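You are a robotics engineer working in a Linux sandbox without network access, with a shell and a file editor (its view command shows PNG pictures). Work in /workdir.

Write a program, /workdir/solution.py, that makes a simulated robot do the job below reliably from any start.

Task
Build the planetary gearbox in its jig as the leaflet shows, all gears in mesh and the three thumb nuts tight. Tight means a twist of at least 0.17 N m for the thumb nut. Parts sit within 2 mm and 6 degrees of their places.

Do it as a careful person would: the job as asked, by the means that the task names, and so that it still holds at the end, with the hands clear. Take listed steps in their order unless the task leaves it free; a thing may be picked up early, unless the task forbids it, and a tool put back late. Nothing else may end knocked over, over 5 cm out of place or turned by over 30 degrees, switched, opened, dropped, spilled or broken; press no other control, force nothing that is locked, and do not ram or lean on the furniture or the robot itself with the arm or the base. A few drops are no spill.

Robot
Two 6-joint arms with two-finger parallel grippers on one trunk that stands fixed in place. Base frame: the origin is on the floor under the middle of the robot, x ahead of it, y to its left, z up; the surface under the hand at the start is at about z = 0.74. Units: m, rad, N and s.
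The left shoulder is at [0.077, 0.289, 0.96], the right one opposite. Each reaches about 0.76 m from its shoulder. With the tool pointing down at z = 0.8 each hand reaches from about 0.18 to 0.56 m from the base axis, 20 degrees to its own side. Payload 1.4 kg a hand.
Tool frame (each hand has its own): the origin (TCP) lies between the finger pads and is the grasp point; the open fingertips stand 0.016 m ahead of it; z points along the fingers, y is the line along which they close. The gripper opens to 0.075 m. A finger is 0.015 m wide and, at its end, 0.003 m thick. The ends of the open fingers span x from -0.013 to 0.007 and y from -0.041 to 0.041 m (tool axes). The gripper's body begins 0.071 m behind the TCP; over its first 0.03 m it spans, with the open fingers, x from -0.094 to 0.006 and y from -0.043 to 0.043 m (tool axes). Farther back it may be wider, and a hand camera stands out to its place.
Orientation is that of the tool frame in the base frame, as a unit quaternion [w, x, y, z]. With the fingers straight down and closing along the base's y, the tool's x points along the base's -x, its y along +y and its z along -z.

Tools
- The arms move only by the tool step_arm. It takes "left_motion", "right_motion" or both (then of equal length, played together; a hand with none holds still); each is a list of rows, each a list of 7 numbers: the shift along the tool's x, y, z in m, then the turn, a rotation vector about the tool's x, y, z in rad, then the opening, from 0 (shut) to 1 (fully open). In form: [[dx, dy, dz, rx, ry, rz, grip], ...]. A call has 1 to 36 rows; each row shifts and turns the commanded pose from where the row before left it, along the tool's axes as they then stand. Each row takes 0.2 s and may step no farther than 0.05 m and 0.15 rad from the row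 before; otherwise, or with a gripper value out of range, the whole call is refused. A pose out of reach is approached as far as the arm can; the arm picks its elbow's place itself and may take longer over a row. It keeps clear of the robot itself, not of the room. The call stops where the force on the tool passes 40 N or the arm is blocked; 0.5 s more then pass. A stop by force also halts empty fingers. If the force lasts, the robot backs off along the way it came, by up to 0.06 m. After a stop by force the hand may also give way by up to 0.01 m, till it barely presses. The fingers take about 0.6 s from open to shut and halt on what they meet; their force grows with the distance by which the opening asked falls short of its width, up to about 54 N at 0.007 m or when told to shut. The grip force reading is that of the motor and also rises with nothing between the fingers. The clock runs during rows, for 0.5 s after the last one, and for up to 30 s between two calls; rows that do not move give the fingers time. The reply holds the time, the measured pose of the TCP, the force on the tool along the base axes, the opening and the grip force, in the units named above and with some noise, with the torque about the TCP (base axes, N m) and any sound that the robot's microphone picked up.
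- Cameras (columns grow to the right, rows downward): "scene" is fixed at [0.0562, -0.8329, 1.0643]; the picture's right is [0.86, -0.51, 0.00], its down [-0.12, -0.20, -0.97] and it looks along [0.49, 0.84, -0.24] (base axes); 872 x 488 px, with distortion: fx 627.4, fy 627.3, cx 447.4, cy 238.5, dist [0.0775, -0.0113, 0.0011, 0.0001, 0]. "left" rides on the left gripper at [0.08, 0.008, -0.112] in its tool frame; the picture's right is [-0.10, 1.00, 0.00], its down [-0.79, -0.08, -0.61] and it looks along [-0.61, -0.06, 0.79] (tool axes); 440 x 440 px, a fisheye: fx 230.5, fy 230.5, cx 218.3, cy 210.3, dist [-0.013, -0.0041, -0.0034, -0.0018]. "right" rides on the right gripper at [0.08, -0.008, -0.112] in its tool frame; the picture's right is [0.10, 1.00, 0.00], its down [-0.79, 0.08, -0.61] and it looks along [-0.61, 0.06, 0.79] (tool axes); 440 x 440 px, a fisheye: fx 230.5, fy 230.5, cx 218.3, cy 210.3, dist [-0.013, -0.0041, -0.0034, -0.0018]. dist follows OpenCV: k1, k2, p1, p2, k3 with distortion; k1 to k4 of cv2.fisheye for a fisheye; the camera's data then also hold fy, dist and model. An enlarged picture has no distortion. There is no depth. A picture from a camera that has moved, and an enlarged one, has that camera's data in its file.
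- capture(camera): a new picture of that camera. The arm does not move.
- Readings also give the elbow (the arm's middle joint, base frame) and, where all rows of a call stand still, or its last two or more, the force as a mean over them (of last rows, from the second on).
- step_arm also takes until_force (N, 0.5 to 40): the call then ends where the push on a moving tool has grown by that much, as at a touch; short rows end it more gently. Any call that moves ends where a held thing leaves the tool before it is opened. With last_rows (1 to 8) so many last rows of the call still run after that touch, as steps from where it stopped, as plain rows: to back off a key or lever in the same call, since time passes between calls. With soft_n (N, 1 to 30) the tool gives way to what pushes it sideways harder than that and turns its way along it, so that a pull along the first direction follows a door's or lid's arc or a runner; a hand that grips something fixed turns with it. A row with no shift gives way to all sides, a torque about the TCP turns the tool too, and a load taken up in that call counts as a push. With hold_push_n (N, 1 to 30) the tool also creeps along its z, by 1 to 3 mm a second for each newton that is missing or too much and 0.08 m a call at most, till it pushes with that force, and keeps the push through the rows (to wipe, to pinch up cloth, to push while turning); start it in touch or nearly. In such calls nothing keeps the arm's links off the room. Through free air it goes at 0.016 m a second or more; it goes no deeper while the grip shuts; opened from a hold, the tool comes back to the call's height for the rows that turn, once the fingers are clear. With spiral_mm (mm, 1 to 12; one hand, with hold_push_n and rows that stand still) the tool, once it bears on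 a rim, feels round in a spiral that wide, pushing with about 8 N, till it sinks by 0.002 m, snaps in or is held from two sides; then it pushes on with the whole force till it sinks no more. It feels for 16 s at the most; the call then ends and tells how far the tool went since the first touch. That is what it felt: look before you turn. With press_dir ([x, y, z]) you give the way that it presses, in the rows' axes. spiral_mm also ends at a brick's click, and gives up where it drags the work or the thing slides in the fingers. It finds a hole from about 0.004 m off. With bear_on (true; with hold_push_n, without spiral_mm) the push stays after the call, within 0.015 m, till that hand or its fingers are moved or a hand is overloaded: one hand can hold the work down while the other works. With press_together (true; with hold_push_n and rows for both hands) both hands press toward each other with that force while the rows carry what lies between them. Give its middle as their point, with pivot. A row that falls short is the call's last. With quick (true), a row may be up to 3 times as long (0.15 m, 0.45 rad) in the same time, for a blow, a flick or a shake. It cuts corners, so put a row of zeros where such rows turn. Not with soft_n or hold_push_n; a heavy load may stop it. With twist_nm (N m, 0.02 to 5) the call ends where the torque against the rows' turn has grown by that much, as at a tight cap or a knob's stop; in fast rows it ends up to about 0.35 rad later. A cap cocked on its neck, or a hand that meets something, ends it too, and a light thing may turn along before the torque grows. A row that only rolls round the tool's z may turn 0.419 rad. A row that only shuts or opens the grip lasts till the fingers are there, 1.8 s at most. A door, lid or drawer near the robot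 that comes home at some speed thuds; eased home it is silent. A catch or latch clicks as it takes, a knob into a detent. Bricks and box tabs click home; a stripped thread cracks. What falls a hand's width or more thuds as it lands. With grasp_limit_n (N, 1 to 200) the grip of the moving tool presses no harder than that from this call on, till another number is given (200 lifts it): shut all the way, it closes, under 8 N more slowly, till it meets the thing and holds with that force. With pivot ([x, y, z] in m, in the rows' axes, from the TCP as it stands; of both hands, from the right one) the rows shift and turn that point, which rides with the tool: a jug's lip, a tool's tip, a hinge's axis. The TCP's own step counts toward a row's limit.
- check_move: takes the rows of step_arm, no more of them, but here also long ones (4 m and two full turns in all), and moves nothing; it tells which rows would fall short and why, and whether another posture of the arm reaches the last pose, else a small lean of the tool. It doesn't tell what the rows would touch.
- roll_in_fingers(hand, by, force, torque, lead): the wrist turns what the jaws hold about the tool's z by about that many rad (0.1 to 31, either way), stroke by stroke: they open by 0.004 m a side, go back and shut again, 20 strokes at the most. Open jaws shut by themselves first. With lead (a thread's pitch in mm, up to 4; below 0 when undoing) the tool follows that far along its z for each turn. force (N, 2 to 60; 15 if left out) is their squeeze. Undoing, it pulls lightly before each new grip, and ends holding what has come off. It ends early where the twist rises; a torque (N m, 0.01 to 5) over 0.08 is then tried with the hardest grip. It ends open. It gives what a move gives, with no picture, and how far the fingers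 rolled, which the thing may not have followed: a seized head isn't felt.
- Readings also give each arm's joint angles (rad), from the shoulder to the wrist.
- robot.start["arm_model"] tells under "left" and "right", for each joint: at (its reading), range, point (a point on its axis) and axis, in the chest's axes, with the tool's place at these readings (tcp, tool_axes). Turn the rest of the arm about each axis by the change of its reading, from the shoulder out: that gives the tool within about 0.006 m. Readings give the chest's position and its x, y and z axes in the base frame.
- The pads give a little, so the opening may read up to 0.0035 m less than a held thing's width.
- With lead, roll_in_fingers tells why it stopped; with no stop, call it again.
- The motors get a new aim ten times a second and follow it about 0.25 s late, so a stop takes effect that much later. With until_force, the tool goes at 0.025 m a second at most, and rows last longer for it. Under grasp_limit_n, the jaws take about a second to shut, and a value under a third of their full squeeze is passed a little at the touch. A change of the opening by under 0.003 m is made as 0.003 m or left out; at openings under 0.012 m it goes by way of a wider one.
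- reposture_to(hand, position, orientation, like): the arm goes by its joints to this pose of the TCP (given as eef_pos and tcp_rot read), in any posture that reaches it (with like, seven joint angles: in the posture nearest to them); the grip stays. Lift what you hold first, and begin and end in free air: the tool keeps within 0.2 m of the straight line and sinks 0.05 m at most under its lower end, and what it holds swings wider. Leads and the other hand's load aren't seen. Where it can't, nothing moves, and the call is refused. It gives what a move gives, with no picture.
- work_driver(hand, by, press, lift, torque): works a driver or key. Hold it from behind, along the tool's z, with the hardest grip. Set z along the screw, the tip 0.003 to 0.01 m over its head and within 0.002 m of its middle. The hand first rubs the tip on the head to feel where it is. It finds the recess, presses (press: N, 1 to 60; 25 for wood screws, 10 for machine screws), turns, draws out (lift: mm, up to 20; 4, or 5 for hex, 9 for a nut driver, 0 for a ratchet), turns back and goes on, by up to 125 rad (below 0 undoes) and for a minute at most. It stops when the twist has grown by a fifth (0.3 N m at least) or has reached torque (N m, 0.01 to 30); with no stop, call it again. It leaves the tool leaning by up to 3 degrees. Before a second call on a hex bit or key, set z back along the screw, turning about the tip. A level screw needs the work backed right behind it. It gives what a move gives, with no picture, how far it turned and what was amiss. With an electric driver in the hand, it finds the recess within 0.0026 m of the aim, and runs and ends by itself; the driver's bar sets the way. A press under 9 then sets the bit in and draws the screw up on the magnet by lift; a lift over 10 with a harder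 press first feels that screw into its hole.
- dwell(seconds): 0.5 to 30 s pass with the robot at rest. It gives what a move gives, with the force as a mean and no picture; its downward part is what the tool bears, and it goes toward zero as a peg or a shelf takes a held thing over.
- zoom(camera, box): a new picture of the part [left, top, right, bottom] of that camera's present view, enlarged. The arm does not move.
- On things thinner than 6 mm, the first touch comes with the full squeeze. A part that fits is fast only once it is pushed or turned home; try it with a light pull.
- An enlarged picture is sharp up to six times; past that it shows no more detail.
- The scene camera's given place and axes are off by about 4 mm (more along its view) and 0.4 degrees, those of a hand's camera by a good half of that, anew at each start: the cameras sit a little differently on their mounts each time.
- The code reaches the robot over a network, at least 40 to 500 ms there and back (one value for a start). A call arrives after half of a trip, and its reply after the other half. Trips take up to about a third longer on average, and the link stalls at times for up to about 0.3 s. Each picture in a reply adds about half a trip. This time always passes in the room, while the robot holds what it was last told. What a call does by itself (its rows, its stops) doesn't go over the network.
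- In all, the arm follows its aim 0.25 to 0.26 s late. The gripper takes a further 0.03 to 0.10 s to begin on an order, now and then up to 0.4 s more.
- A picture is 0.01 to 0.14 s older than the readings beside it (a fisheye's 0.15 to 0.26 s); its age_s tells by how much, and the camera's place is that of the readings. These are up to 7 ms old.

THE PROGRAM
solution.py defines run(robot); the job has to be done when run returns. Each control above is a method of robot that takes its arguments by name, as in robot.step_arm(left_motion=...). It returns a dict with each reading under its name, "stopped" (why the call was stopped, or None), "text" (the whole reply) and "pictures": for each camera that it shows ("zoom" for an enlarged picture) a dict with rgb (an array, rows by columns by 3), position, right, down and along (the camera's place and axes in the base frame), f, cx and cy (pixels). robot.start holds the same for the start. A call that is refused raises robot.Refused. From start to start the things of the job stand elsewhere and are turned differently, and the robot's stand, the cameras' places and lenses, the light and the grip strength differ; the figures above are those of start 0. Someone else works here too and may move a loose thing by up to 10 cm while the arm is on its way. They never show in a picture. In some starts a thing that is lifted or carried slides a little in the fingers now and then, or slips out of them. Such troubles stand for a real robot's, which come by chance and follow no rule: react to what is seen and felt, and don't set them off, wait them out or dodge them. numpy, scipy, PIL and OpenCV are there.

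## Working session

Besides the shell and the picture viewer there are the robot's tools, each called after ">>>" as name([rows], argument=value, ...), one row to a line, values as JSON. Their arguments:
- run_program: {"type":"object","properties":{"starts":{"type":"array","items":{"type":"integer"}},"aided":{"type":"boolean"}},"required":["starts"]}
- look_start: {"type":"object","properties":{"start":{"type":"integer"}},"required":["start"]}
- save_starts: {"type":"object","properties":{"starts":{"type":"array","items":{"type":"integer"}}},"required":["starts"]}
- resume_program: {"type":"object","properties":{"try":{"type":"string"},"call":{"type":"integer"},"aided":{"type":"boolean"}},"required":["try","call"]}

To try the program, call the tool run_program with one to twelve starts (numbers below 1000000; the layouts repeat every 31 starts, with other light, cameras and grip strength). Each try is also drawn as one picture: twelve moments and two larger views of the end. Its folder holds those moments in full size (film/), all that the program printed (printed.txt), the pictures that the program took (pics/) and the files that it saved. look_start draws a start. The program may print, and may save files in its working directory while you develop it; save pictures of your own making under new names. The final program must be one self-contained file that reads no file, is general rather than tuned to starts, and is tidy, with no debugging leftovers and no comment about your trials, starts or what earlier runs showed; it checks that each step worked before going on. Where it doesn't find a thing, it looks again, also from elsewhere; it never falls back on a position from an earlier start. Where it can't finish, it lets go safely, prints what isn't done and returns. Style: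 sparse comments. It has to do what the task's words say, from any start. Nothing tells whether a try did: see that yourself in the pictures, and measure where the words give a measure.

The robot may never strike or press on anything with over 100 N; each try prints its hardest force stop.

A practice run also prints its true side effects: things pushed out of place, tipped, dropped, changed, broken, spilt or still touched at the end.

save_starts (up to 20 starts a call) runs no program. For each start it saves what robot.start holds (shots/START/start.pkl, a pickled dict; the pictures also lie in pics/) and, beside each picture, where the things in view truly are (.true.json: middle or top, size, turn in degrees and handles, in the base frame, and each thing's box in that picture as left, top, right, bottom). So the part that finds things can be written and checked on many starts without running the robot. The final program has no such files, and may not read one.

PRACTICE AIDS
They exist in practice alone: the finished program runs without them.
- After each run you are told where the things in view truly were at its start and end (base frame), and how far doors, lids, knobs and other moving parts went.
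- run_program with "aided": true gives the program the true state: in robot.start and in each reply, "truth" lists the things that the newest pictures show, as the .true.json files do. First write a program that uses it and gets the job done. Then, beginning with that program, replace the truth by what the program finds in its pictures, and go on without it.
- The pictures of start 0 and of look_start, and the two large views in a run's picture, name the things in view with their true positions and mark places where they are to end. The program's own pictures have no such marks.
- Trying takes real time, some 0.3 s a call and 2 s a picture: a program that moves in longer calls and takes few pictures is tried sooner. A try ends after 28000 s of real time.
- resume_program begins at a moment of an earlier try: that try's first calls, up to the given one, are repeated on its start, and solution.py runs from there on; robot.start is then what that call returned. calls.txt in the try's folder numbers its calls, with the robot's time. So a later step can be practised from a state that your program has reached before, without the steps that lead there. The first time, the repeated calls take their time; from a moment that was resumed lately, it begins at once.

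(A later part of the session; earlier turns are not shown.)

View /workdir/dev/a.png

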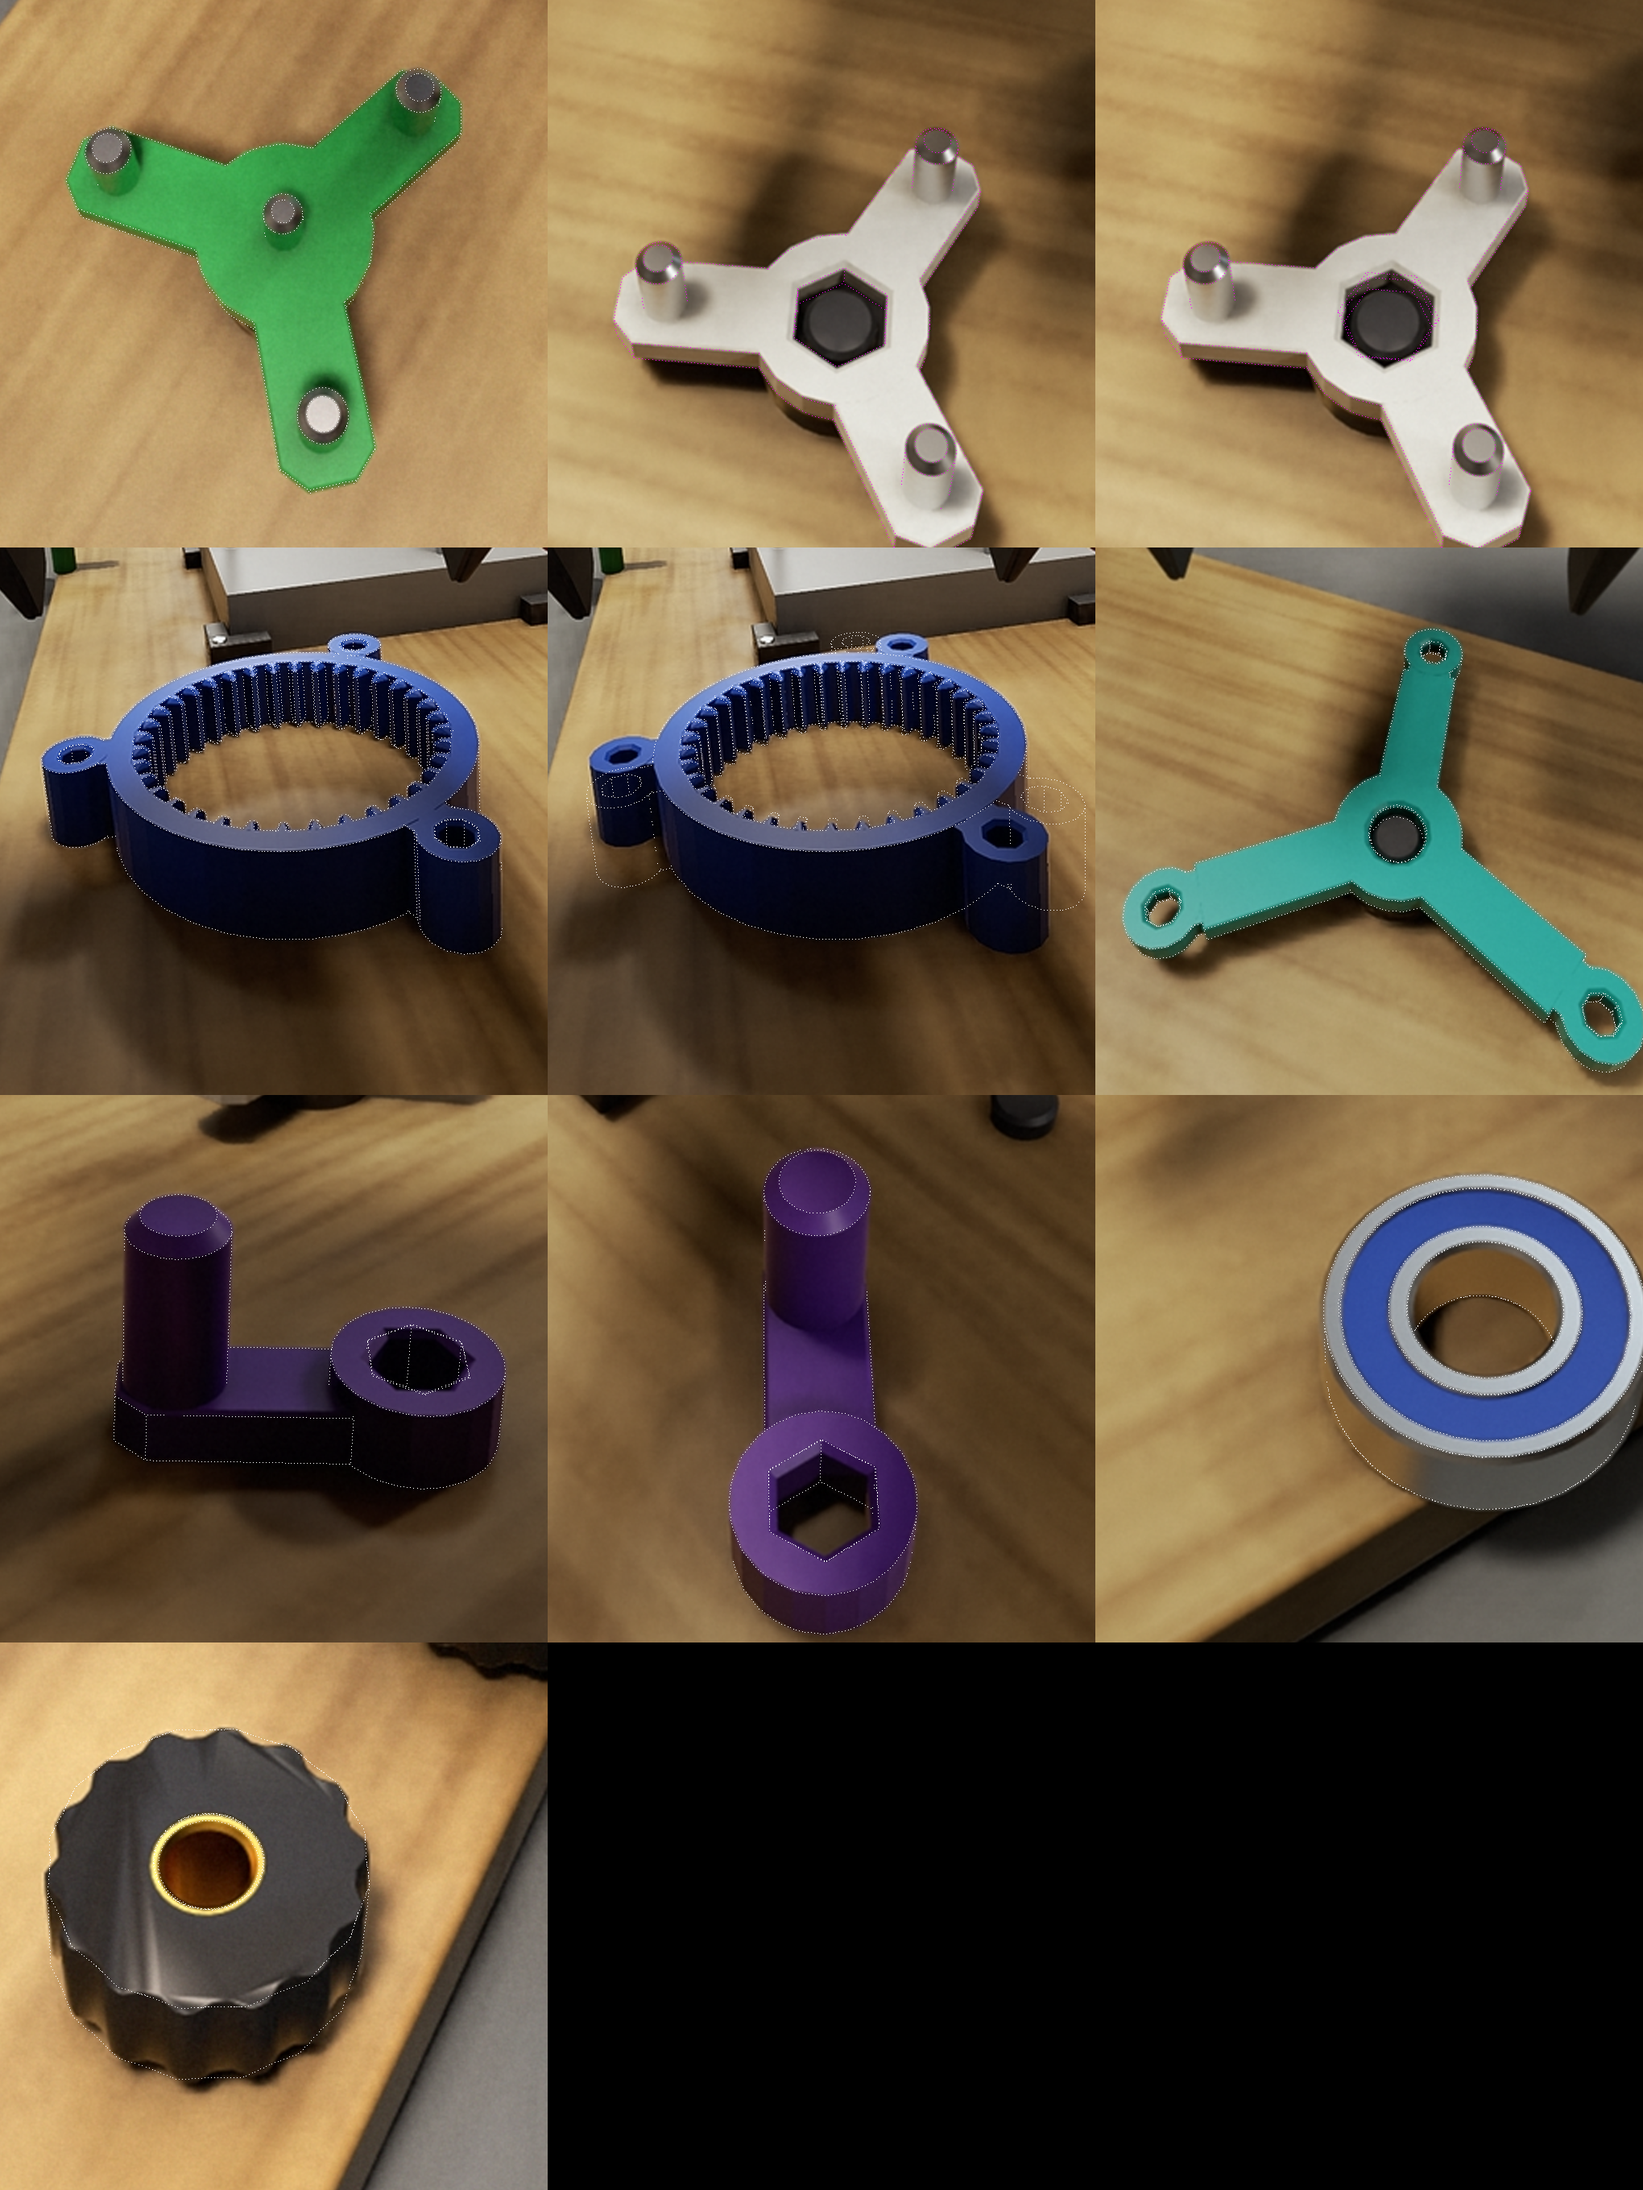

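```bash
cd /workdir; ls; ls src dev runs; cat src/a_geom.py; cat src/b_mesh.py
```

```text
dev
pics
runs
shots
solution.py
src
start0
dev:
a.png
b.png
base0.py
cal0.pkl
calib.py
exp1.py
exp2.py
jigposes.pkl
models.py
mont.py
t1.py
t2.py
t3.py
t4.py
t5.py
t6.py
truth.py
vis.py

runs:
002_start1
004_start0
005_start0
006_start0
006_start10
006_start14
006_start2
007_start0
007_start2

src:
a_geom.py
b_mesh.py
d_view.py
"""Builds the two-stage planetary gearbox in its jig, guided by the hand cameras."""
import itertools

import cv2
import numpy as np
from scipy.spatial.transform import Rotation

MM = 1e-3
DEG = np.pi / 180
EX, EY, EZ = np.eye(3)


# ---------------------------------------------------------------- rigid motions

def rot(v):
    return cv2.Rodrigues(np.asarray(v, float))[0]


def rotvec(R):
    return Rotation.from_matrix(R).as_rotvec()


def pose(R=None, p=(0, 0, 0)):
    T = np.eye(4)
    if R is not None:
        T[:3, :3] = R
    T[:3, 3] = p
    return T


def inv(T):
    return pose(T[:3, :3].T, -T[:3, :3].T @ T[:3, 3])


def shift(x=0.0, y=0.0, z=0.0):
    return pose(None, (x, y, z))


def spin(angle):
    return pose(rot(EZ * angle))


def apply(T, points):
    return points @ T[:3, :3].T + T[:3, 3]


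def moved(T, step):
    """T shifted by step[:3] and turned about its own origin by step[3:], in the outer axes."""
    return pose(rot(step[3:]) @ T[:3, :3], T[:3, 3] + step[:3])


def between(A, B):
    return np.r_[B[:3, 3] - A[:3, 3], rotvec(B[:3, :3] @ A[:3, :3].T)]


def norm(v):
    return float(np.linalg.norm(v))


def unit(v):
    return v / np.maximum(np.linalg.norm(v, axis=-1, keepdims=True), 1e-12)


def wrap(angle, period=2 * np.pi):
    return (angle + period / 2) % period - period / 2


def tilt_of(T):
    return float(np.arccos(np.clip(T[2, 2], -1, 1)))


def yaw_of(T):
    return float(np.arctan2(T[1, 0] - T[0, 1], T[0, 0] + T[1, 1]))


def aligning(a, b):
    """The least rotation that takes direction a to b."""
    axis = np.cross(a, b)
    if norm(axis) < 1e-9:
        axis = np.cross(a, EX if abs(a[0]) < 0.9 else EY)
    return rot(unit(axis) * np.arctan2(norm(np.cross(a, b)), np.dot(a, b)))


def polar(radius, angle):
    return np.stack([radius * np.cos(angle), radius * np.sin(angle)], -1)


# ---------------------------------------------------------------- meshes

def circle(radius, n=24, at=(0, 0), phase=0.0):
    return polar(radius, phase + np.arange(n) * 2 * np.pi / n) + at


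def along(outline, radius):
    """A circle with its corners on the same rays as those of the outline."""
    return unit(outline) * radius


def solid(*rings, skin='body'):
    """A closed surface through (outline, z) rings in mm: up the outside, down the inside."""
    return np.array([np.c_[o, np.full(len(o), z)] for o, z in rings]) * MM, skin


def turned(profile, at=(0, 0), skin='body', n=24):
    return solid(*[(circle(r, n, at), z) for r, z in profile], skin=skin)


def slab(outline, z0, z1, skin='body'):
    outline = np.asarray(outline, float)
    middle = outline * 0 + outline.mean(0)
    return solid((middle, z0), (outline, z0), (outline, z1), (middle, z1), skin=skin)


def box(x0, x1, y0, y1, z0, z1, skin='body', turn=0.0):
    corners = np.array([(x0, y0), (x1, y0), (x1, y1), (x0, y1)], float)
    return slab(corners @ rot(EZ * turn)[:2, :2].T, z0, z1, skin)


class Mesh:
    def __init__(self, solids):
        points, quads, edges, sides, skins = [], [], [], [], []
        for rings, skin in solids:
            r, n = rings.shape[:2]
            i = np.arange(r * n).reshape(r, n)
            after, above = np.roll(i, -1, 1), np.roll(i, -1, 0)
            base = sum(map(len, points))
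            points.append(rings.reshape(-1, 3))
            quads.append(base + np.stack([i, after, np.roll(after, -1, 0), above], -1).reshape(-1, 4))
            edges += [base + np.stack([i, other], -1).reshape(-1, 2) for other in (after, above)]
            sides += [base + np.stack([i, np.roll(i, 1, axis)], -1).reshape(-1, 2) for axis in (0, 1)]
            skins += [skin] * (r * n)
        self.points, self.quads = np.vstack(points), np.vstack(quads)
        corners = self.points[self.quads]
        area = np.cross(corners[:, 2] - corners[:, 0], corners[:, 3] - corners[:, 1]) / 2
        self.areas = np.linalg.norm(area, axis=1)
        self.normals, self.middles = unit(area) * (self.areas > 1e-11)[:, None], corners.mean(1)
        self.coloured = np.array(skins) == 'body'
        self.skins = np.array(skins)
        edges, sides = np.vstack(edges), np.vstack(sides)
        bend = np.einsum('ij,ij->i', self.normals[sides[:, 0]], self.normals[sides[:, 1]])
        length = np.linalg.norm(self.points[edges[:, 0]] - self.points[edges[:, 1]], axis=1)
        keep = (length > 1e-5) & (bend < 0.9999) & (self.areas[sides] > 1e-11).all(1)
        self.edges, self.sides, self.sharp = edges[keep], sides[keep], bend[keep] < 0.85
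        low, high = self.points.min(0), self.points.max(0)
        self.middle = (low + high) / 2
        self.radius = np.linalg.norm(self.points - self.middle, axis=1).max()
```

```bash
cd /workdir; cat src/d_view.py; cat dev/base0.py
```

```text
# ---------------------------------------------------------------- pictures and model fitting

NEAR = 0.02


def ragged(counts):
    """For groups of the given sizes: each member's group and its place in it."""
    group = np.repeat(np.arange(len(counts)), counts)
    return group, np.arange(len(group)) - np.repeat(np.cumsum(counts) - counts, counts)


class View:
    """A picture without distortion, and the camera's pose T."""

    def __init__(self, rgb, f, cx, cy, T):
        self.rgb, self.f, self.centre, self.T = rgb, f, np.array([cx, cy], float), T
        self.h, self.w = rgb.shape[:2]
        self.soft = cv2.GaussianBlur(np.sqrt(rgb.astype(np.float32) + 12) * 16, (0, 0), 0.8)
        self.hiders = []

    def pixels(self, X):
        return X[..., :2] / np.maximum(X[..., 2:], 1e-4) * self.f + self.centre

    def project(self, P):
        return self.pixels(apply(inv(self.T), P))

    def ray(self, uv):
        uv = np.asarray(uv, float)
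        return unit(np.concatenate([(uv - self.centre) / self.f, np.ones_like(uv[..., :1])], -1) @ self.T[:3, :3].T)

    def on_level(self, uv, z):
        d = self.ray(uv)
        return self.T[:3, 3] + d * (z - self.T[2, 3]) / d[..., 2:]

    def inside(self, uv, margin=0):
        return ((uv >= margin) & (uv <= np.array([self.w, self.h]) - 1 - margin)).all(-1)

    def draw(self, mesh, T):
        """Depth and face number of a mesh at each pixel; inf and -1 where it is not."""
        M = inv(self.T) @ T
        X, normals = apply(M, mesh.points), mesh.normals @ M[:3, :3].T
        offset = np.einsum('ij,ij->i', normals, apply(M, mesh.middles))
        faces = np.flatnonzero((offset < -1e-7) & (X[mesh.quads, 2] > NEAR).all(1))
        uv = self.pixels(X)[mesh.quads[faces]]
        top = np.ceil(uv[..., 1].min(1).clip(0, self.h)).astype(int)
        bottom = np.ceil(uv[..., 1].max(1).clip(0, self.h)).astype(int)
        k, row = ragged(bottom - top)
        y = top[k] + row
        a, b = uv[k], np.roll(uv, -1, 1)[k]
        rise = b[..., 1] - a[..., 1]
        t = (y[:, None] - a[..., 1]) / np.where(rise == 0, 1e-12, rise)
        x = a[..., 0] + t * (b[..., 0] - a[..., 0])
        crossed = (t >= 0) & (t <= 1)
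        left = np.ceil(np.where(crossed, x, 1e9).min(1).clip(0, self.w)).astype(int)
        right = np.ceil(np.where(crossed, x, -1e9).max(1).clip(0, self.w)).astype(int)
        face = faces[k]
        plane = normals[face] / offset[face, None]
        slope = plane[:, 0] / self.f
        first = slope * (left - self.centre[0]) + plane[:, 1] * (y - self.centre[1]) / self.f + plane[:, 2]
        span, step = ragged(np.maximum(right - left, 0))
        nearness = np.minimum(first[span] + slope[span] * step, 1 / X[:, 2].clip(NEAR).min()).clip(0.1)
        packed = np.zeros(self.h * self.w, np.int64)
        np.maximum.at(packed, (y * self.w + left)[span] + step, ((nearness * 1e6).astype(np.int64) << 16) + face[span] + 1)
        return packed.reshape(self.h, self.w)

    def cover(self, bodies):
        packed = np.zeros((self.h, self.w), np.int64)
        for mesh, T in bodies:
            uv = self.pixels(apply(inv(self.T) @ T, mesh.points))
            if (uv.max(0) > 0).all() and (uv.min(0) < (self.w, self.h)).all():
                np.maximum(packed, self.draw(mesh, T), out=packed)
        return packed


def depth_of(packed):
    return 1e6 / np.maximum(packed >> 16, 1).astype(np.float32)


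def face_of(packed):
    return (packed & 0xFFFF) - 1


def edge_samples(view, mesh, T, cover, spacing):
    """Points on the visible edges of a mesh (own axes), their normals in the picture, and which are outline."""
    M = inv(view.T) @ T
    eye = inv(M)[:3, 3]
    front = np.einsum('ij,ij->i', mesh.normals, eye - mesh.middles) > 0
    f = front[mesh.sides]
    use = (f[:, 0] != f[:, 1]) | (mesh.sharp & f[:, 0])
    ends = mesh.points[mesh.edges[use]]
    X = apply(M, ends)
    ahead = (X[..., 2] > NEAR).all(1)
    ends, uv = ends[ahead], view.pixels(X[ahead])
    run = uv[:, 1] - uv[:, 0]
    length = np.linalg.norm(run, axis=1)
    counts = np.diff(np.floor(np.r_[0, np.cumsum(length.clip(0, 900))] / spacing)).astype(int)
    k, place = ragged(counts)
    P = ends[k, 0] + ((place + 0.5) / counts[k])[:, None] * (ends[k, 1] - ends[k, 0])
    normal = unit(run[k][:, ::-1] * (1, -1))
    weight = np.clip(length[k] / 4, 0.5, 1)
    X = apply(M, P)
    uv = view.pixels(X)
    ok = view.inside(uv, 4)
    P, normal, weight, z, uv = P[ok], normal[ok], weight[ok], X[ok, 2], uv[ok]
    own = view.draw(mesh, T)
    side = np.round(uv[:, None] + normal[:, None] * np.array([-1.2, 1.2])[:, None]).astype(int)
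    beside = own[side[..., 1], side[..., 0]]
    depth, face = depth_of(beside), face_of(beside)
    slack = 0.3 * MM + 2.5 * z / view.f
    ok = depth.max(1) > z - slack
    ok &= (np.abs(depth - z[:, None]) < 3 * slack[:, None]).any(1) | (depth.min(1) > z)
    ok &= depth.min(1) > z - 4 * slack
    bend = np.einsum('ij,ij->i', mesh.normals[face[:, 0]], mesh.normals[face[:, 1]])
    outline = (face < 0).any(1)
    ok &= (face >= 0).any(1)
    ok &= outline | (bend < 0.9) | (np.ptp(depth, axis=1) > 2 * slack) | (mesh.skins[face[:, 0]] != mesh.skins[face[:, 1]])
    if cover is not None:
        at = np.round(uv).astype(int)
        ok &= cover[at[:, 1], at[:, 0]] > z - slack
    normal[face[:, 0] < 0] *= -1
    return P[ok], normal[ok], weight[ok], outline[ok]


def edge_strength(view, uv, normal, reach):
    """How strong an edge crosses each normal, at steps of one pixel from -reach to reach."""
    steps = np.arange(-reach - 1, reach + 2, dtype=np.float32)
    line = (uv[:, None] + normal[:, None] * steps[:, None]).astype(np.float32)
    aside = (normal[:, None, ::-1] * (1, -1)).astype(np.float32)
    a, b, c = (cv2.remap(view.soft, line + aside * s, None, cv2.INTER_LINEAR, borderMode=cv2.BORDER_REPLICATE) for s in (-1, 0, 1))
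    mean = (a + b + c) / 3
    across = np.linalg.norm(mean[:, 2:] - mean[:, :-2], axis=2)
    return np.maximum(across - 0.7 * np.linalg.norm(c - a, axis=2)[:, 1:-1], 0)


def edge_hits(strength, count=3):
    """The offsets and weights of the best few peaks along each normal."""
    reach = strength.shape[1] // 2
    a, b, c = strength[:, :-2], strength[:, 1:-1], strength[:, 2:]
    steps = np.arange(-reach + 1, reach)
    merit = np.where((b >= a) & (b > c), b * b / (b * b + 14.0 ** 2), 0)
    best = np.argsort(-merit * (1 - 0.4 * (steps / reach) ** 2), axis=1)[:, :count]
    offset = steps + 0.5 * (a - c) / np.minimum(a - 2 * b + c, -1e-6)
    return np.take_along_axis(offset, best, 1), np.take_along_axis(merit, best, 1)


class Fit:
    def __init__(self, T, score, count, info):
        self.T, self.score, self.count, self.info = T, score, count, info


def fit(views, mesh, T, sigma, reaches=(10, 6, 3), covers=None, spacing=4.0, prior=None):
    """Refines the pose of a mesh by its edges. sigma is how far it may go, per axis (m, rad)."""
    prior = T if prior is None else prior
    stiff = np.diag(1 / np.square(sigma))
    covers = covers or [None] * len(views)
    score, count, info = 0.0, 0, stiff
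    for reach in reaches:
        found = []
        for view, cover in zip(views, covers):
            P, normal, weight, _ = edge_samples(view, mesh, T, cover, spacing * (1.5 if reach > 4 else 1))
            if len(P) > 5:
                uv = view.project(apply(T, P))
                offsets, merit = edge_hits(edge_strength(view, uv, normal, reach + 1))
                found.append((view, P, normal, weight, np.einsum('ij,ij->i', uv, normal)[:, None] + offsets, merit))
        if not found:
            return Fit(T, 0.0, 0, stiff * 0)
        for width in np.geomspace(reach * 0.6, max(reach * 0.2, 0.6), 5):
            info, pull, total, count = np.zeros((6, 6)), np.zeros(6), 0.0, 0.0
            for view, P, normal, weight, targets, merit in found:
                arm = P @ T[:3, :3].T
                X = apply(inv(view.T), arm + T[:3, 3])
                misses = targets - np.einsum('ij,ij->i', view.pixels(X), normal)[:, None]
                likely = merit * np.exp(-0.5 * (misses / width) ** 2)
                share = likely / (likely.sum(1, keepdims=True) + 0.15) * weight[:, None]
                grad = np.c_[normal, -np.einsum('ij,ij->i', normal, X[:, :2]) / X[:, 2]] * (view.f / X[:, 2:])
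                grad = grad @ view.T[:3, :3].T
                J = np.c_[grad, np.cross(arm, grad)]
                info += (J.T * share.sum(1)) @ J
                pull += J.T @ (share * misses).sum(1)
                total += ((merit * np.exp(-0.5 * (misses / 0.9) ** 2)).max(1) * weight).sum()
                count += weight.sum()
            scale = 1 / (2 + 2 * width) ** 2
            info *= scale
            T = moved(T, np.linalg.solve(info + stiff, pull * scale + stiff @ between(T, prior)))
            score = total / count
    return Fit(T, score, count, info)


def edge_maps(view, blur):
    """Edge strength by direction, in eight bins, spread by blur pixels."""
    gx, gy = (cv2.Sobel(view.soft, cv2.CV_32F, *d, ksize=3) / 4 for d in ((1, 0), (0, 1)))
    xx, xy, yy = (gx * gx).sum(2), (gx * gy).sum(2), (gy * gy).sum(2)
    maps = []
    for angle in np.arange(8) * np.pi / 8:
        c, s = float(np.cos(angle)), float(np.sin(angle))
        power = np.maximum(c * c * xx + 2 * c * s * xy + s * s * yy - 3 * (s * s * xx - 2 * c * s * xy + c * c * yy), 0)
        maps.append(cv2.GaussianBlur(power / (power + 20.0 ** 2), (0, 0), blur))
    return np.array(maps)


def slides(view, mesh, T, maps, reach, step, cover=None, count=3):
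    """The best shifts of a mesh across the picture, as (merit, pose)."""
    P, normal, weight, _ = edge_samples(view, mesh, T, cover, 6.0)
    if len(P) < 10:
        return []
    uv = np.round(view.project(apply(T, P))).astype(int)
    bins = np.round(np.arctan2(normal[:, 1], normal[:, 0]) / np.pi * 8).astype(int) % 8
    steps = np.arange(-(reach // step), reach // step + 1) * step
    padded = np.pad(maps, ((0, 0), (reach, reach), (reach, reach)))
    merit = np.zeros((len(steps), len(steps)), np.float32)
    for (u, v), b in zip(uv + reach + steps[0], bins):
        merit += padded[b, v:v + len(steps) * step:step, u:u + len(steps) * step:step]
    peaks = np.argwhere(merit >= cv2.dilate(merit, np.ones((5, 5))))
    peaks = peaks[np.argsort(-merit[tuple(peaks.T)])[:count]]
    depth = apply(inv(view.T) @ T, P)[:, 2].mean()
    return [(merit[i, j] / len(P), shift(*view.T[:3, :2] @ steps[[j, i]] * depth / view.f) @ T) for i, j in peaks]

import numpy as np, time, pickle
from scipy.spatial.transform import Rotation as Rot
def pose(R=np.eye(3), p=(0,0,0)):
    T=np.eye(4); T[:3,:3]=R; T[:3,3]=p; return T
def rot(v): return Rot.from_rotvec(v).as_matrix()
def rotvec(R): return Rot.from_matrix(R).as_rotvec()
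def inv(T):
    return pose(T[:3,:3].T, -T[:3,:3].T@T[:3,3])
def Rz(a): return rot([0,0,a])
def Ry(a): return rot([0,a,0])
def Rx(a): return rot([a,0,0])
DOWN=np.diag([-1.,1,-1])
LO=np.array([-2.583,-1.536,0.035,-1.536,0.035,-2.059]); HI=np.array([3.019,2.059,3.054,1.536,3.107,2.059])
L1,L2,BEND,L3,L4,OFF=0.264,0.2523,0.2403,0.0739,0.1663,0.044
def fk(side,q):
    s=1 if side=='right' else -1
    R=Rz(s*q[0]); p=np.array([0.06,-0.3*s,0.96])+R@[0.02,0,0]
    a=q[1]; p=p+R@[L1*np.sin(a),0,L1*np.cos(a)]
    a=q[1]+q[2]-BEND; p=p+R@[L2*np.sin(a),0,L2*np.cos(a)]
    R=R@Ry(q[1]+q[2]+q[3]); p=p+R[:,2]*L3
    R=R@Rx(s*(q[4]-np.pi/2))@Rz(s*q[5])
    return pose(R,p+R@[OFF,0,L4])
def ik(side,T):
    s=1 if side=='right' else -1
    R=T[:3,:3]; w=T[:3,3]-R@[OFF,0,L4]-[0.06,-0.3*s,0.96]
    az=np.arctan2(w[1],w[0]); M=Rz(-az)@R
    b=np.arcsin(-M[1,2]); pitch=np.arctan2(M[0,2],M[2,2])%(2*np.pi); roll=np.arctan2(M[1,0],M[1,1])
    r=np.hypot(w[0],w[1])-0.02-L3*np.sin(pitch); z=w[2]-L3*np.cos(pitch)
    c=(r*r+z*z-L1*L1-L2*L2)/(2*L1*L2)
    if abs(c)>0.99: return None
    e=np.arccos(c); q1=np.arctan2(r,z)-np.arctan2(L2*np.sin(e),L1+L2*np.cos(e))
    q=np.array([s*az,q1,e+BEND,pitch-q1-e-BEND,np.pi/2+s*b,s*roll])
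    return q if np.all(q>LO+0.02) and np.all(q<HI-0.02) else None
def q2R(q): return Rot.from_quat([q[1],q[2],q[3],q[0]]).as_matrix()
class Arm:
    def __init__(s,robot,side):
        s.robot,s.side=robot,side; s.read(robot.start); s.cmd=s.T.copy(); s.grip=1.0
    def read(s,r):
        s.r=r; s.T=pose(q2R(r[s.side+'_tcp_rot']),r[s.side+'_eef_pos']); s.q=np.delete(r[s.side+'_joint angles'],2)
    def play(s,Ts,**kw):
        for k in range(0,len(Ts),36):
            rows=[]
            for T in Ts[k:k+36]:
                D=inv(s.cmd)@T; rows.append([*D[:3,3],*rotvec(D[:3,:3]),s.grip]); s.cmd=T.copy()
            r=s.robot.step_arm(**{s.side+'_motion':[[float(x) for x in row] for row in rows]},**kw); s.read(r)
            if r['stopped']: print('STOP',r['stopped']); break
        return r
    def joint_to(s,T):
        q0,q1=ik(s.side,s.cmd),ik(s.side,T)
        if q1 is None: return False
        n=1
        while True:
            Ts=[fk(s.side,q0+(q1-q0)*k/n) for k in range(n+1)]
            D=[inv(a)@b for a,b in zip(Ts,Ts[1:])]
            if max(np.linalg.norm(d[:3,3]) for d in D)<0.045 and max(np.linalg.norm(rotvec(d[:3,:3])) for d in D)<0.14: break
            n+=1
        s.play(Ts[1:]); return True
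    def line_to(s,T,step=0.04,**kw):
        d=T[:3,3]-s.cmd[:3,3]; v=rotvec(T[:3,:3]@s.cmd[:3,:3].T)
        n=int(max(np.linalg.norm(d)/step,np.linalg.norm(v)/0.14))+1
        return s.play([pose(rot(v*k/n)@s.cmd[:3,:3],s.cmd[:3,3]+d*k/n) for k in range(1,n+1)],**kw)
def campose(p): return pose(np.array([p['right'],p['down'],p['along']]).T,p['position'])
def fish(p,X):
    th=np.arctan2(np.hypot(X[0],X[1]),X[2]); k=p['dist']; td=th*(1+k[0]*th**2+k[1]*th**4+k[2]*th**6+k[3]*th**8)
    return np.array([p['cx'],p['cy']])+p['f']*td*X[:2]/max(np.hypot(X[0],X[1]),1e-9)
LOG=[]
def shot(robot,arm,P=None,rad=0.1,tag=''):
    p0=robot.start['pictures'][arm.side]
    if P is None:
        p=robot.capture(camera=arm.side)['pictures'][arm.side]
    else:
        m=robot.start['arm_model'][arm.side]; X=inv(fk(arm.side,np.delete(m['at'],2)))@campose(p0)
        c=(inv(arm.T@X)@[*P,1])[:3]; u=fish(p0,c); h=max(30,p0['f']*np.arctan(rad/np.linalg.norm(c)))
        box=np.clip([u[0]-h,u[1]-h,u[0]+h,u[1]+h],0,440)
        try: p=robot.zoom(camera=arm.side,box=[int(x) for x in box])['pictures']['zoom']
        except robot.Refused as e: print('refused',e); return
    LOG.append(dict(side=arm.side,pic=p,T=arm.T.copy(),q=arm.q.copy(),cmd=arm.cmd.copy(),tag=tag,F=arm.r[arm.side+'_wrist_force'],w=arm.r[arm.side+'_width']))
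    return p
```

```bash
cd /workdir; cat dev/models.py; cat dev/vis.py dev/mont.py dev/truth.py; cat dev/t1.py | head -60
```

```text
def turn2(o,a): return np.asarray(o,float)@rot(EZ*a)[:2,:2].T
def mirrored(half):
    half=np.array(half,float); return np.vstack([half*(1,-1),half[::-1]])
def teeth(full,end,n,h,c,phase=0):
    out=[]
    for k in range(n):
        a,b=turn2(mirrored(full),phase+k*2*np.pi/n),turn2(mirrored(end),phase+k*2*np.pi/n); m=b*0+b.mean(0)
        out.append(solid((m,0),(b,0),(a,c),(a,h-c),(b,h),(m,h)))
    return out
def holed(outer,hole,c,z0,z1,cz=None):
    cz=c if cz is None else cz
    n=len(outer); mid=outer.mean(0); wide=mid+(hole-mid)*(1+c/np.linalg.norm(hole-mid,axis=1).min())
    return solid((wide,z0),(outer,z0),(outer,z1),(wide,z1),(hole,z1-cz),(hole,z0+cz))
def gon(apo,sides,n,at=(0,0),phase=0.0,start=0.0):
    a=start+np.arange(n)*2*np.pi/n
    return polar(apo/np.cos(wrap(a-phase,2*np.pi/sides)),a)+at
def pin(r,z0,z1,c,at=(0,0),skin='steel',cz=None): return turned([(0,z0),(r,z0),(r,z1-(cz or c)),(r-c,z1),(0,z1)],at,skin)
def gear(h=12,root=9.54,w0=1.38,r1=10.75,w1=1.6,r2=11.96,w2=1.36,tip=13.6,w3=0.47,e0=0.8,er=12.53,e3=0.24,c=1.2,bore=3.11,bc=0.7,bz=0.7):
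    full=[(8.8,w0),(r1,w1),(r2,w2),(tip,w3)]; end=[(8.8,e0)]+[(r,np.interp(r,[8.8,er],[e0,e3])) for r in (r1-0.5,r2-0.7,er)]
    return teeth(full,end,12,h,c)+[holed(circle(root,24),gon(bore,12,24),bc,0,h,bz)]
def planet(**k): return Mesh(gear(**k))
def hexagon(apo,z0,z1,c,ph,cz=None):
    o=gon(apo,6,6,phase=ph,start=ph+30*DEG); return solid((o*0,z0),(o,z0),(o,z1-(cz or c)),(o*(1-c/apo),z1),(o*0,z1))
def msun(hx=6,hz=17,hc=0.7,hcz=0.7,pr=2.5,pz=28,pc=1.0,ph=0,**k):
    return Mesh(gear(**k)+[hexagon(hx,k.get('h',12)-1,hz,hc,ph*DEG,hcz),pin(pr,hz-1,pz,pc)])
def isun(sr=6,sz=21,hx=5,hz=32,hc=0.8,hcz=0.8,ph=0,**k):
    return Mesh(gear(**k)+[hexagon(hx,sz-1,hz,hc,ph*DEG,hcz),pin(sr,k.get('h',12)-1,sz,0.3,skin='body')])
def arms(w0,w1,r1,w2,r2,t,R,pr,pz,pc,pcz):
    S=[]
    for k in range(3):
        S+=[slab(turn2(mirrored([(8.5,w0),(r1,w1),(r2,w2)]),k*120*DEG),0,t),pin(pr,t-1,pz,pc,polar(R,k*120*DEG),cz=pcz)]
    return S
def ocar(w0=5.5,w1=5.5,r1=26.5,w2=2.5,r2=29.5,t=5,R=24,pr=3,pz=16,pc=1,pcz=1,hub=11,cr=2.5,cz=15,sr=6,sz=-20):
    return Mesh(arms(w0,w1,r1,w2,r2,t,R,pr,pz,pc,pcz)+[slab(circle(hub,20),0,t),pin(cr,t-1,cz,pc),turned([(0,sz),(sr-1,sz),(sr,sz+1),(sr,1),(0,1)])])
def mcar(w0=5.5,w1=5.5,r1=26.5,w2=2.5,r2=29.5,t=5,R=24,pr=3,pz=16,pc=1,pcz=1,hub=11,hx=6.2,hc=0.8,hcz=0.8,ph=0):
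    return Mesh(arms(w0,w1,r1,w2,r2,t,R,pr,pz,pc,pcz)+[holed(circle(hub,24),gon(hx,6,24,phase=ph*DEG),hc,0,t,hcz)])
def ring(h=19,out=44,root=38.6,tip=34.4,w0=2.2,w1=0.7,er=35.5,e0=1.2,e1=0.2,c=1.5,lug=8,R=52,hole=3.3,hc=0.9,hcz=0.9,neck=5,ph=0):
    S=teeth([(tip,w1),(39,w0)],[(er,e1),(39,e0)],36,h,c,ph*DEG)
    o,i=circle(out,36,phase=(5+ph)*DEG),circle(root,36,phase=(5+ph)*DEG)
    S.append(solid((i,0),(o,0),(o,h),(i,h)))
    for k in range(3):
        at=polar(R,k*120*DEG); a=k*120*DEG
        S+=[holed(circle(lug,16,at,a),gon(hole,8,16,at,a,a),hc,0,h,hcz),box(42,47,-neck,neck,0,h,turn=a)]
    return Mesh(S)
def spider(h=6,hub=14,bore=6.3,bc=0.9,lug=8,R=52,hole=3.3,hc=0.9,hcz=0.9,w=7,r1=44.5,neck=5):
    S=[holed(circle(hub,24),gon(bore,12,24),bc,0,h)]
    for k in range(3):
        at=polar(R,k*120*DEG); a=k*120*DEG
        S+=[holed(circle(lug,16,at,a),gon(hole,8,16,at,a,a),hc,0,h,hcz),box(42,47,-neck,neck,0,h,turn=a),box(10,r1,-w,w,0,h,turn=a)]
    return Mesh(S)
def crank(hub=10.5,hh=10,hx=5.2,hc=0.8,hcz=0.8,w=6,t=7,R=29,hr=6,hz=29,pc=1.8,pcz=1.8,r1=31,r2=35.5,w2=2.5,ph=0):
    return Mesh([holed(circle(hub,24),gon(hx,6,24,phase=ph*DEG),hc,0,hh,hcz),slab(mirrored([(8,w),(r1,w),(r2,w2)]),0,t),pin(hr,t-1,hz,pc,(R,0),'body',pcz)])
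def bearing(R=14,h=8,c=0.5,r=6,s0=7.9,s1=12.2):
    return Mesh([turned([(s1,0),(R-c,0),(R,c),(R,h-c),(R-c,h),(s1,h)],skin='steel',n=36),turned([(r+c,0),(s0,0),(s0,h),(r+c,h),(r,h-c),(r,c)],skin='steel',n=36),
      turned([(s0-0.2,0.2),(s1+0.2,0.2),(s1+0.2,h-0.2),(s0-0.2,h-0.2)],n=36)])
def nut(R=12.5,v=11.6,h=14,z0=4,cr=7.5,br=4.1,r=3.1,c=0.6):
    o=circle(1,64)*np.tile([R,(R+2*v)/3,v,(R+2*v)/3],16)[:,None]; i=circle(br-0.1,64)
    return Mesh([solid((i,z0),(o,z0),(o,h-c),(o*(1-c/R),h),(i,h)),turned([(br-0.1,0),(cr,0),(cr,z0+1),(br-0.1,z0+1)]),turned([(r+0.4,-0.05),(br,-0.05),(br,h+0.05),(r+0.4,h+0.05),(r,h-0.4),(r,0.4)],skin='brass')])
import sys, pickle
sys.path.insert(0,'/workdir/dev')
from mont import mont
def load(*names):
    import glob
    src=''.join(open(f).read() for n in names for f in glob.glob(f'/workdir/src/{n}_*.py'))
    return compile(src,'src','exec')
def overlay(g,view,bodies,scale=2,cover=None,color=(255,0,255),crop=None):
    np,cv2=g['np'],g['cv2']
    im=cv2.resize(view.rgb[:,:,::-1],None,fx=scale,fy=scale,interpolation=cv2.INTER_CUBIC)
    for mesh,T in bodies:
        P,n,w,o=g['edge_samples'](view,mesh,T,cover,2.0)
        uv=(view.project(g['apply'](T,P))+0.5)*scale-0.5
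        for u in np.round(uv).astype(int): im[u[1],u[0]]=color
    return im
import sys, cv2, numpy as np
def mont(files, out, cols=2, scale=1.0, label=True):
    ims=[]
    for f in files:
        im=cv2.imread(f) if isinstance(f,str) else f
        if scale!=1: im=cv2.resize(im,None,fx=scale,fy=scale,interpolation=cv2.INTER_AREA if scale<1 else cv2.INTER_CUBIC)
        if label and isinstance(f,str):
            im=im.copy(); t='/'.join(f.split('/')[-3:]).replace('pics/','')
            cv2.putText(im,t,(3,14),cv2.FONT_HERSHEY_SIMPLEX,0.45,(0,0,0),3); cv2.putText(im,t,(3,14),cv2.FONT_HERSHEY_SIMPLEX,0.45,(0,255,255),1)
        ims.append(im)
    h=max(i.shape[0] for i in ims); w=max(i.shape[1] for i in ims)
    rows=(len(ims)+cols-1)//cols
    M=np.zeros((rows*h,cols*w,3),np.uint8)
    for k,i in enumerate(ims):
        M[k//cols*h:k//cols*h+i.shape[0],k%cols*w:k%cols*w+i.shape[1]]=i
    cv2.imwrite(out,M)
if __name__=='__main__':
    mont(sys.argv[4:],sys.argv[1],int(sys.argv[2]),float(sys.argv[3]))
import json, glob
def truth(s):
    out=[]
    for c in ('scene','left','right'):
        for t in json.load(open(f'/workdir/shots/{s}/pics/000_{c}.true.json'))['things']:
            if not any(o['name']==t['name'] and o.get('centre')==t.get('centre') for o in out): out.append(t)
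    return out
if __name__=='__main__':
    for s in list(range(34))+[62,63,64]:
        T=truth(s)
        odd=[(t['name'],t['centre'],t['tilt']) for t in T if t['tilt']>2]
        low=[(t['name'],t['centre'][2]) for t in T if t['tilt']<=2 and t['foot_top_z'][0]<0.75]
        print(s,len(T),'TILT',odd,'LOW',low)
    print(set(t['name'] for s in range(31) for t in truth(s)))
from vis import *
exec(load('a','b','d'))
import base0
def base_mesh(W=130,H=24.7,R=53,SL=56,BR=14.5,BD=6,SR=3):
    sq=circle(1,48,phase=0); sq=sq/np.abs(sq).max(1,keepdims=True)*W/2
    S=[solid((circle(8,48),-H),(sq,-H),(sq,0),(circle(BR+1,48),0),(circle(BR,48),-1),(circle(BR,48),-BD),(circle(8,48),-BD))]
    for k in range(3): S.append(turned([(0,0),(SR,0),(SR,SL-1),(SR-1,SL),(0,SL)],polar(R,k*120*DEG)))
    return Mesh(S)
def view_of(l):
    p=l['pic']; return View(p['rgb'],p['f'],p['cx'],p['cy'],base0.campose(p))
if __name__=='__main__':
    L=pickle.load(open('runs/006_start0/log.pkl','rb'))['log']
    m=base_mesh()
    import time
    ims=[]
    for l in L[1:13:2]+L[73:85:2]:
        v=view_of(l); T=shift(0.52,-0.017,0.774)
        t=time.time(); ims.append(overlay(globals(),v,[(m,T)],1)); print(time.time()-t)
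    mont(ims,'dev/a.png',4,1.0)
```

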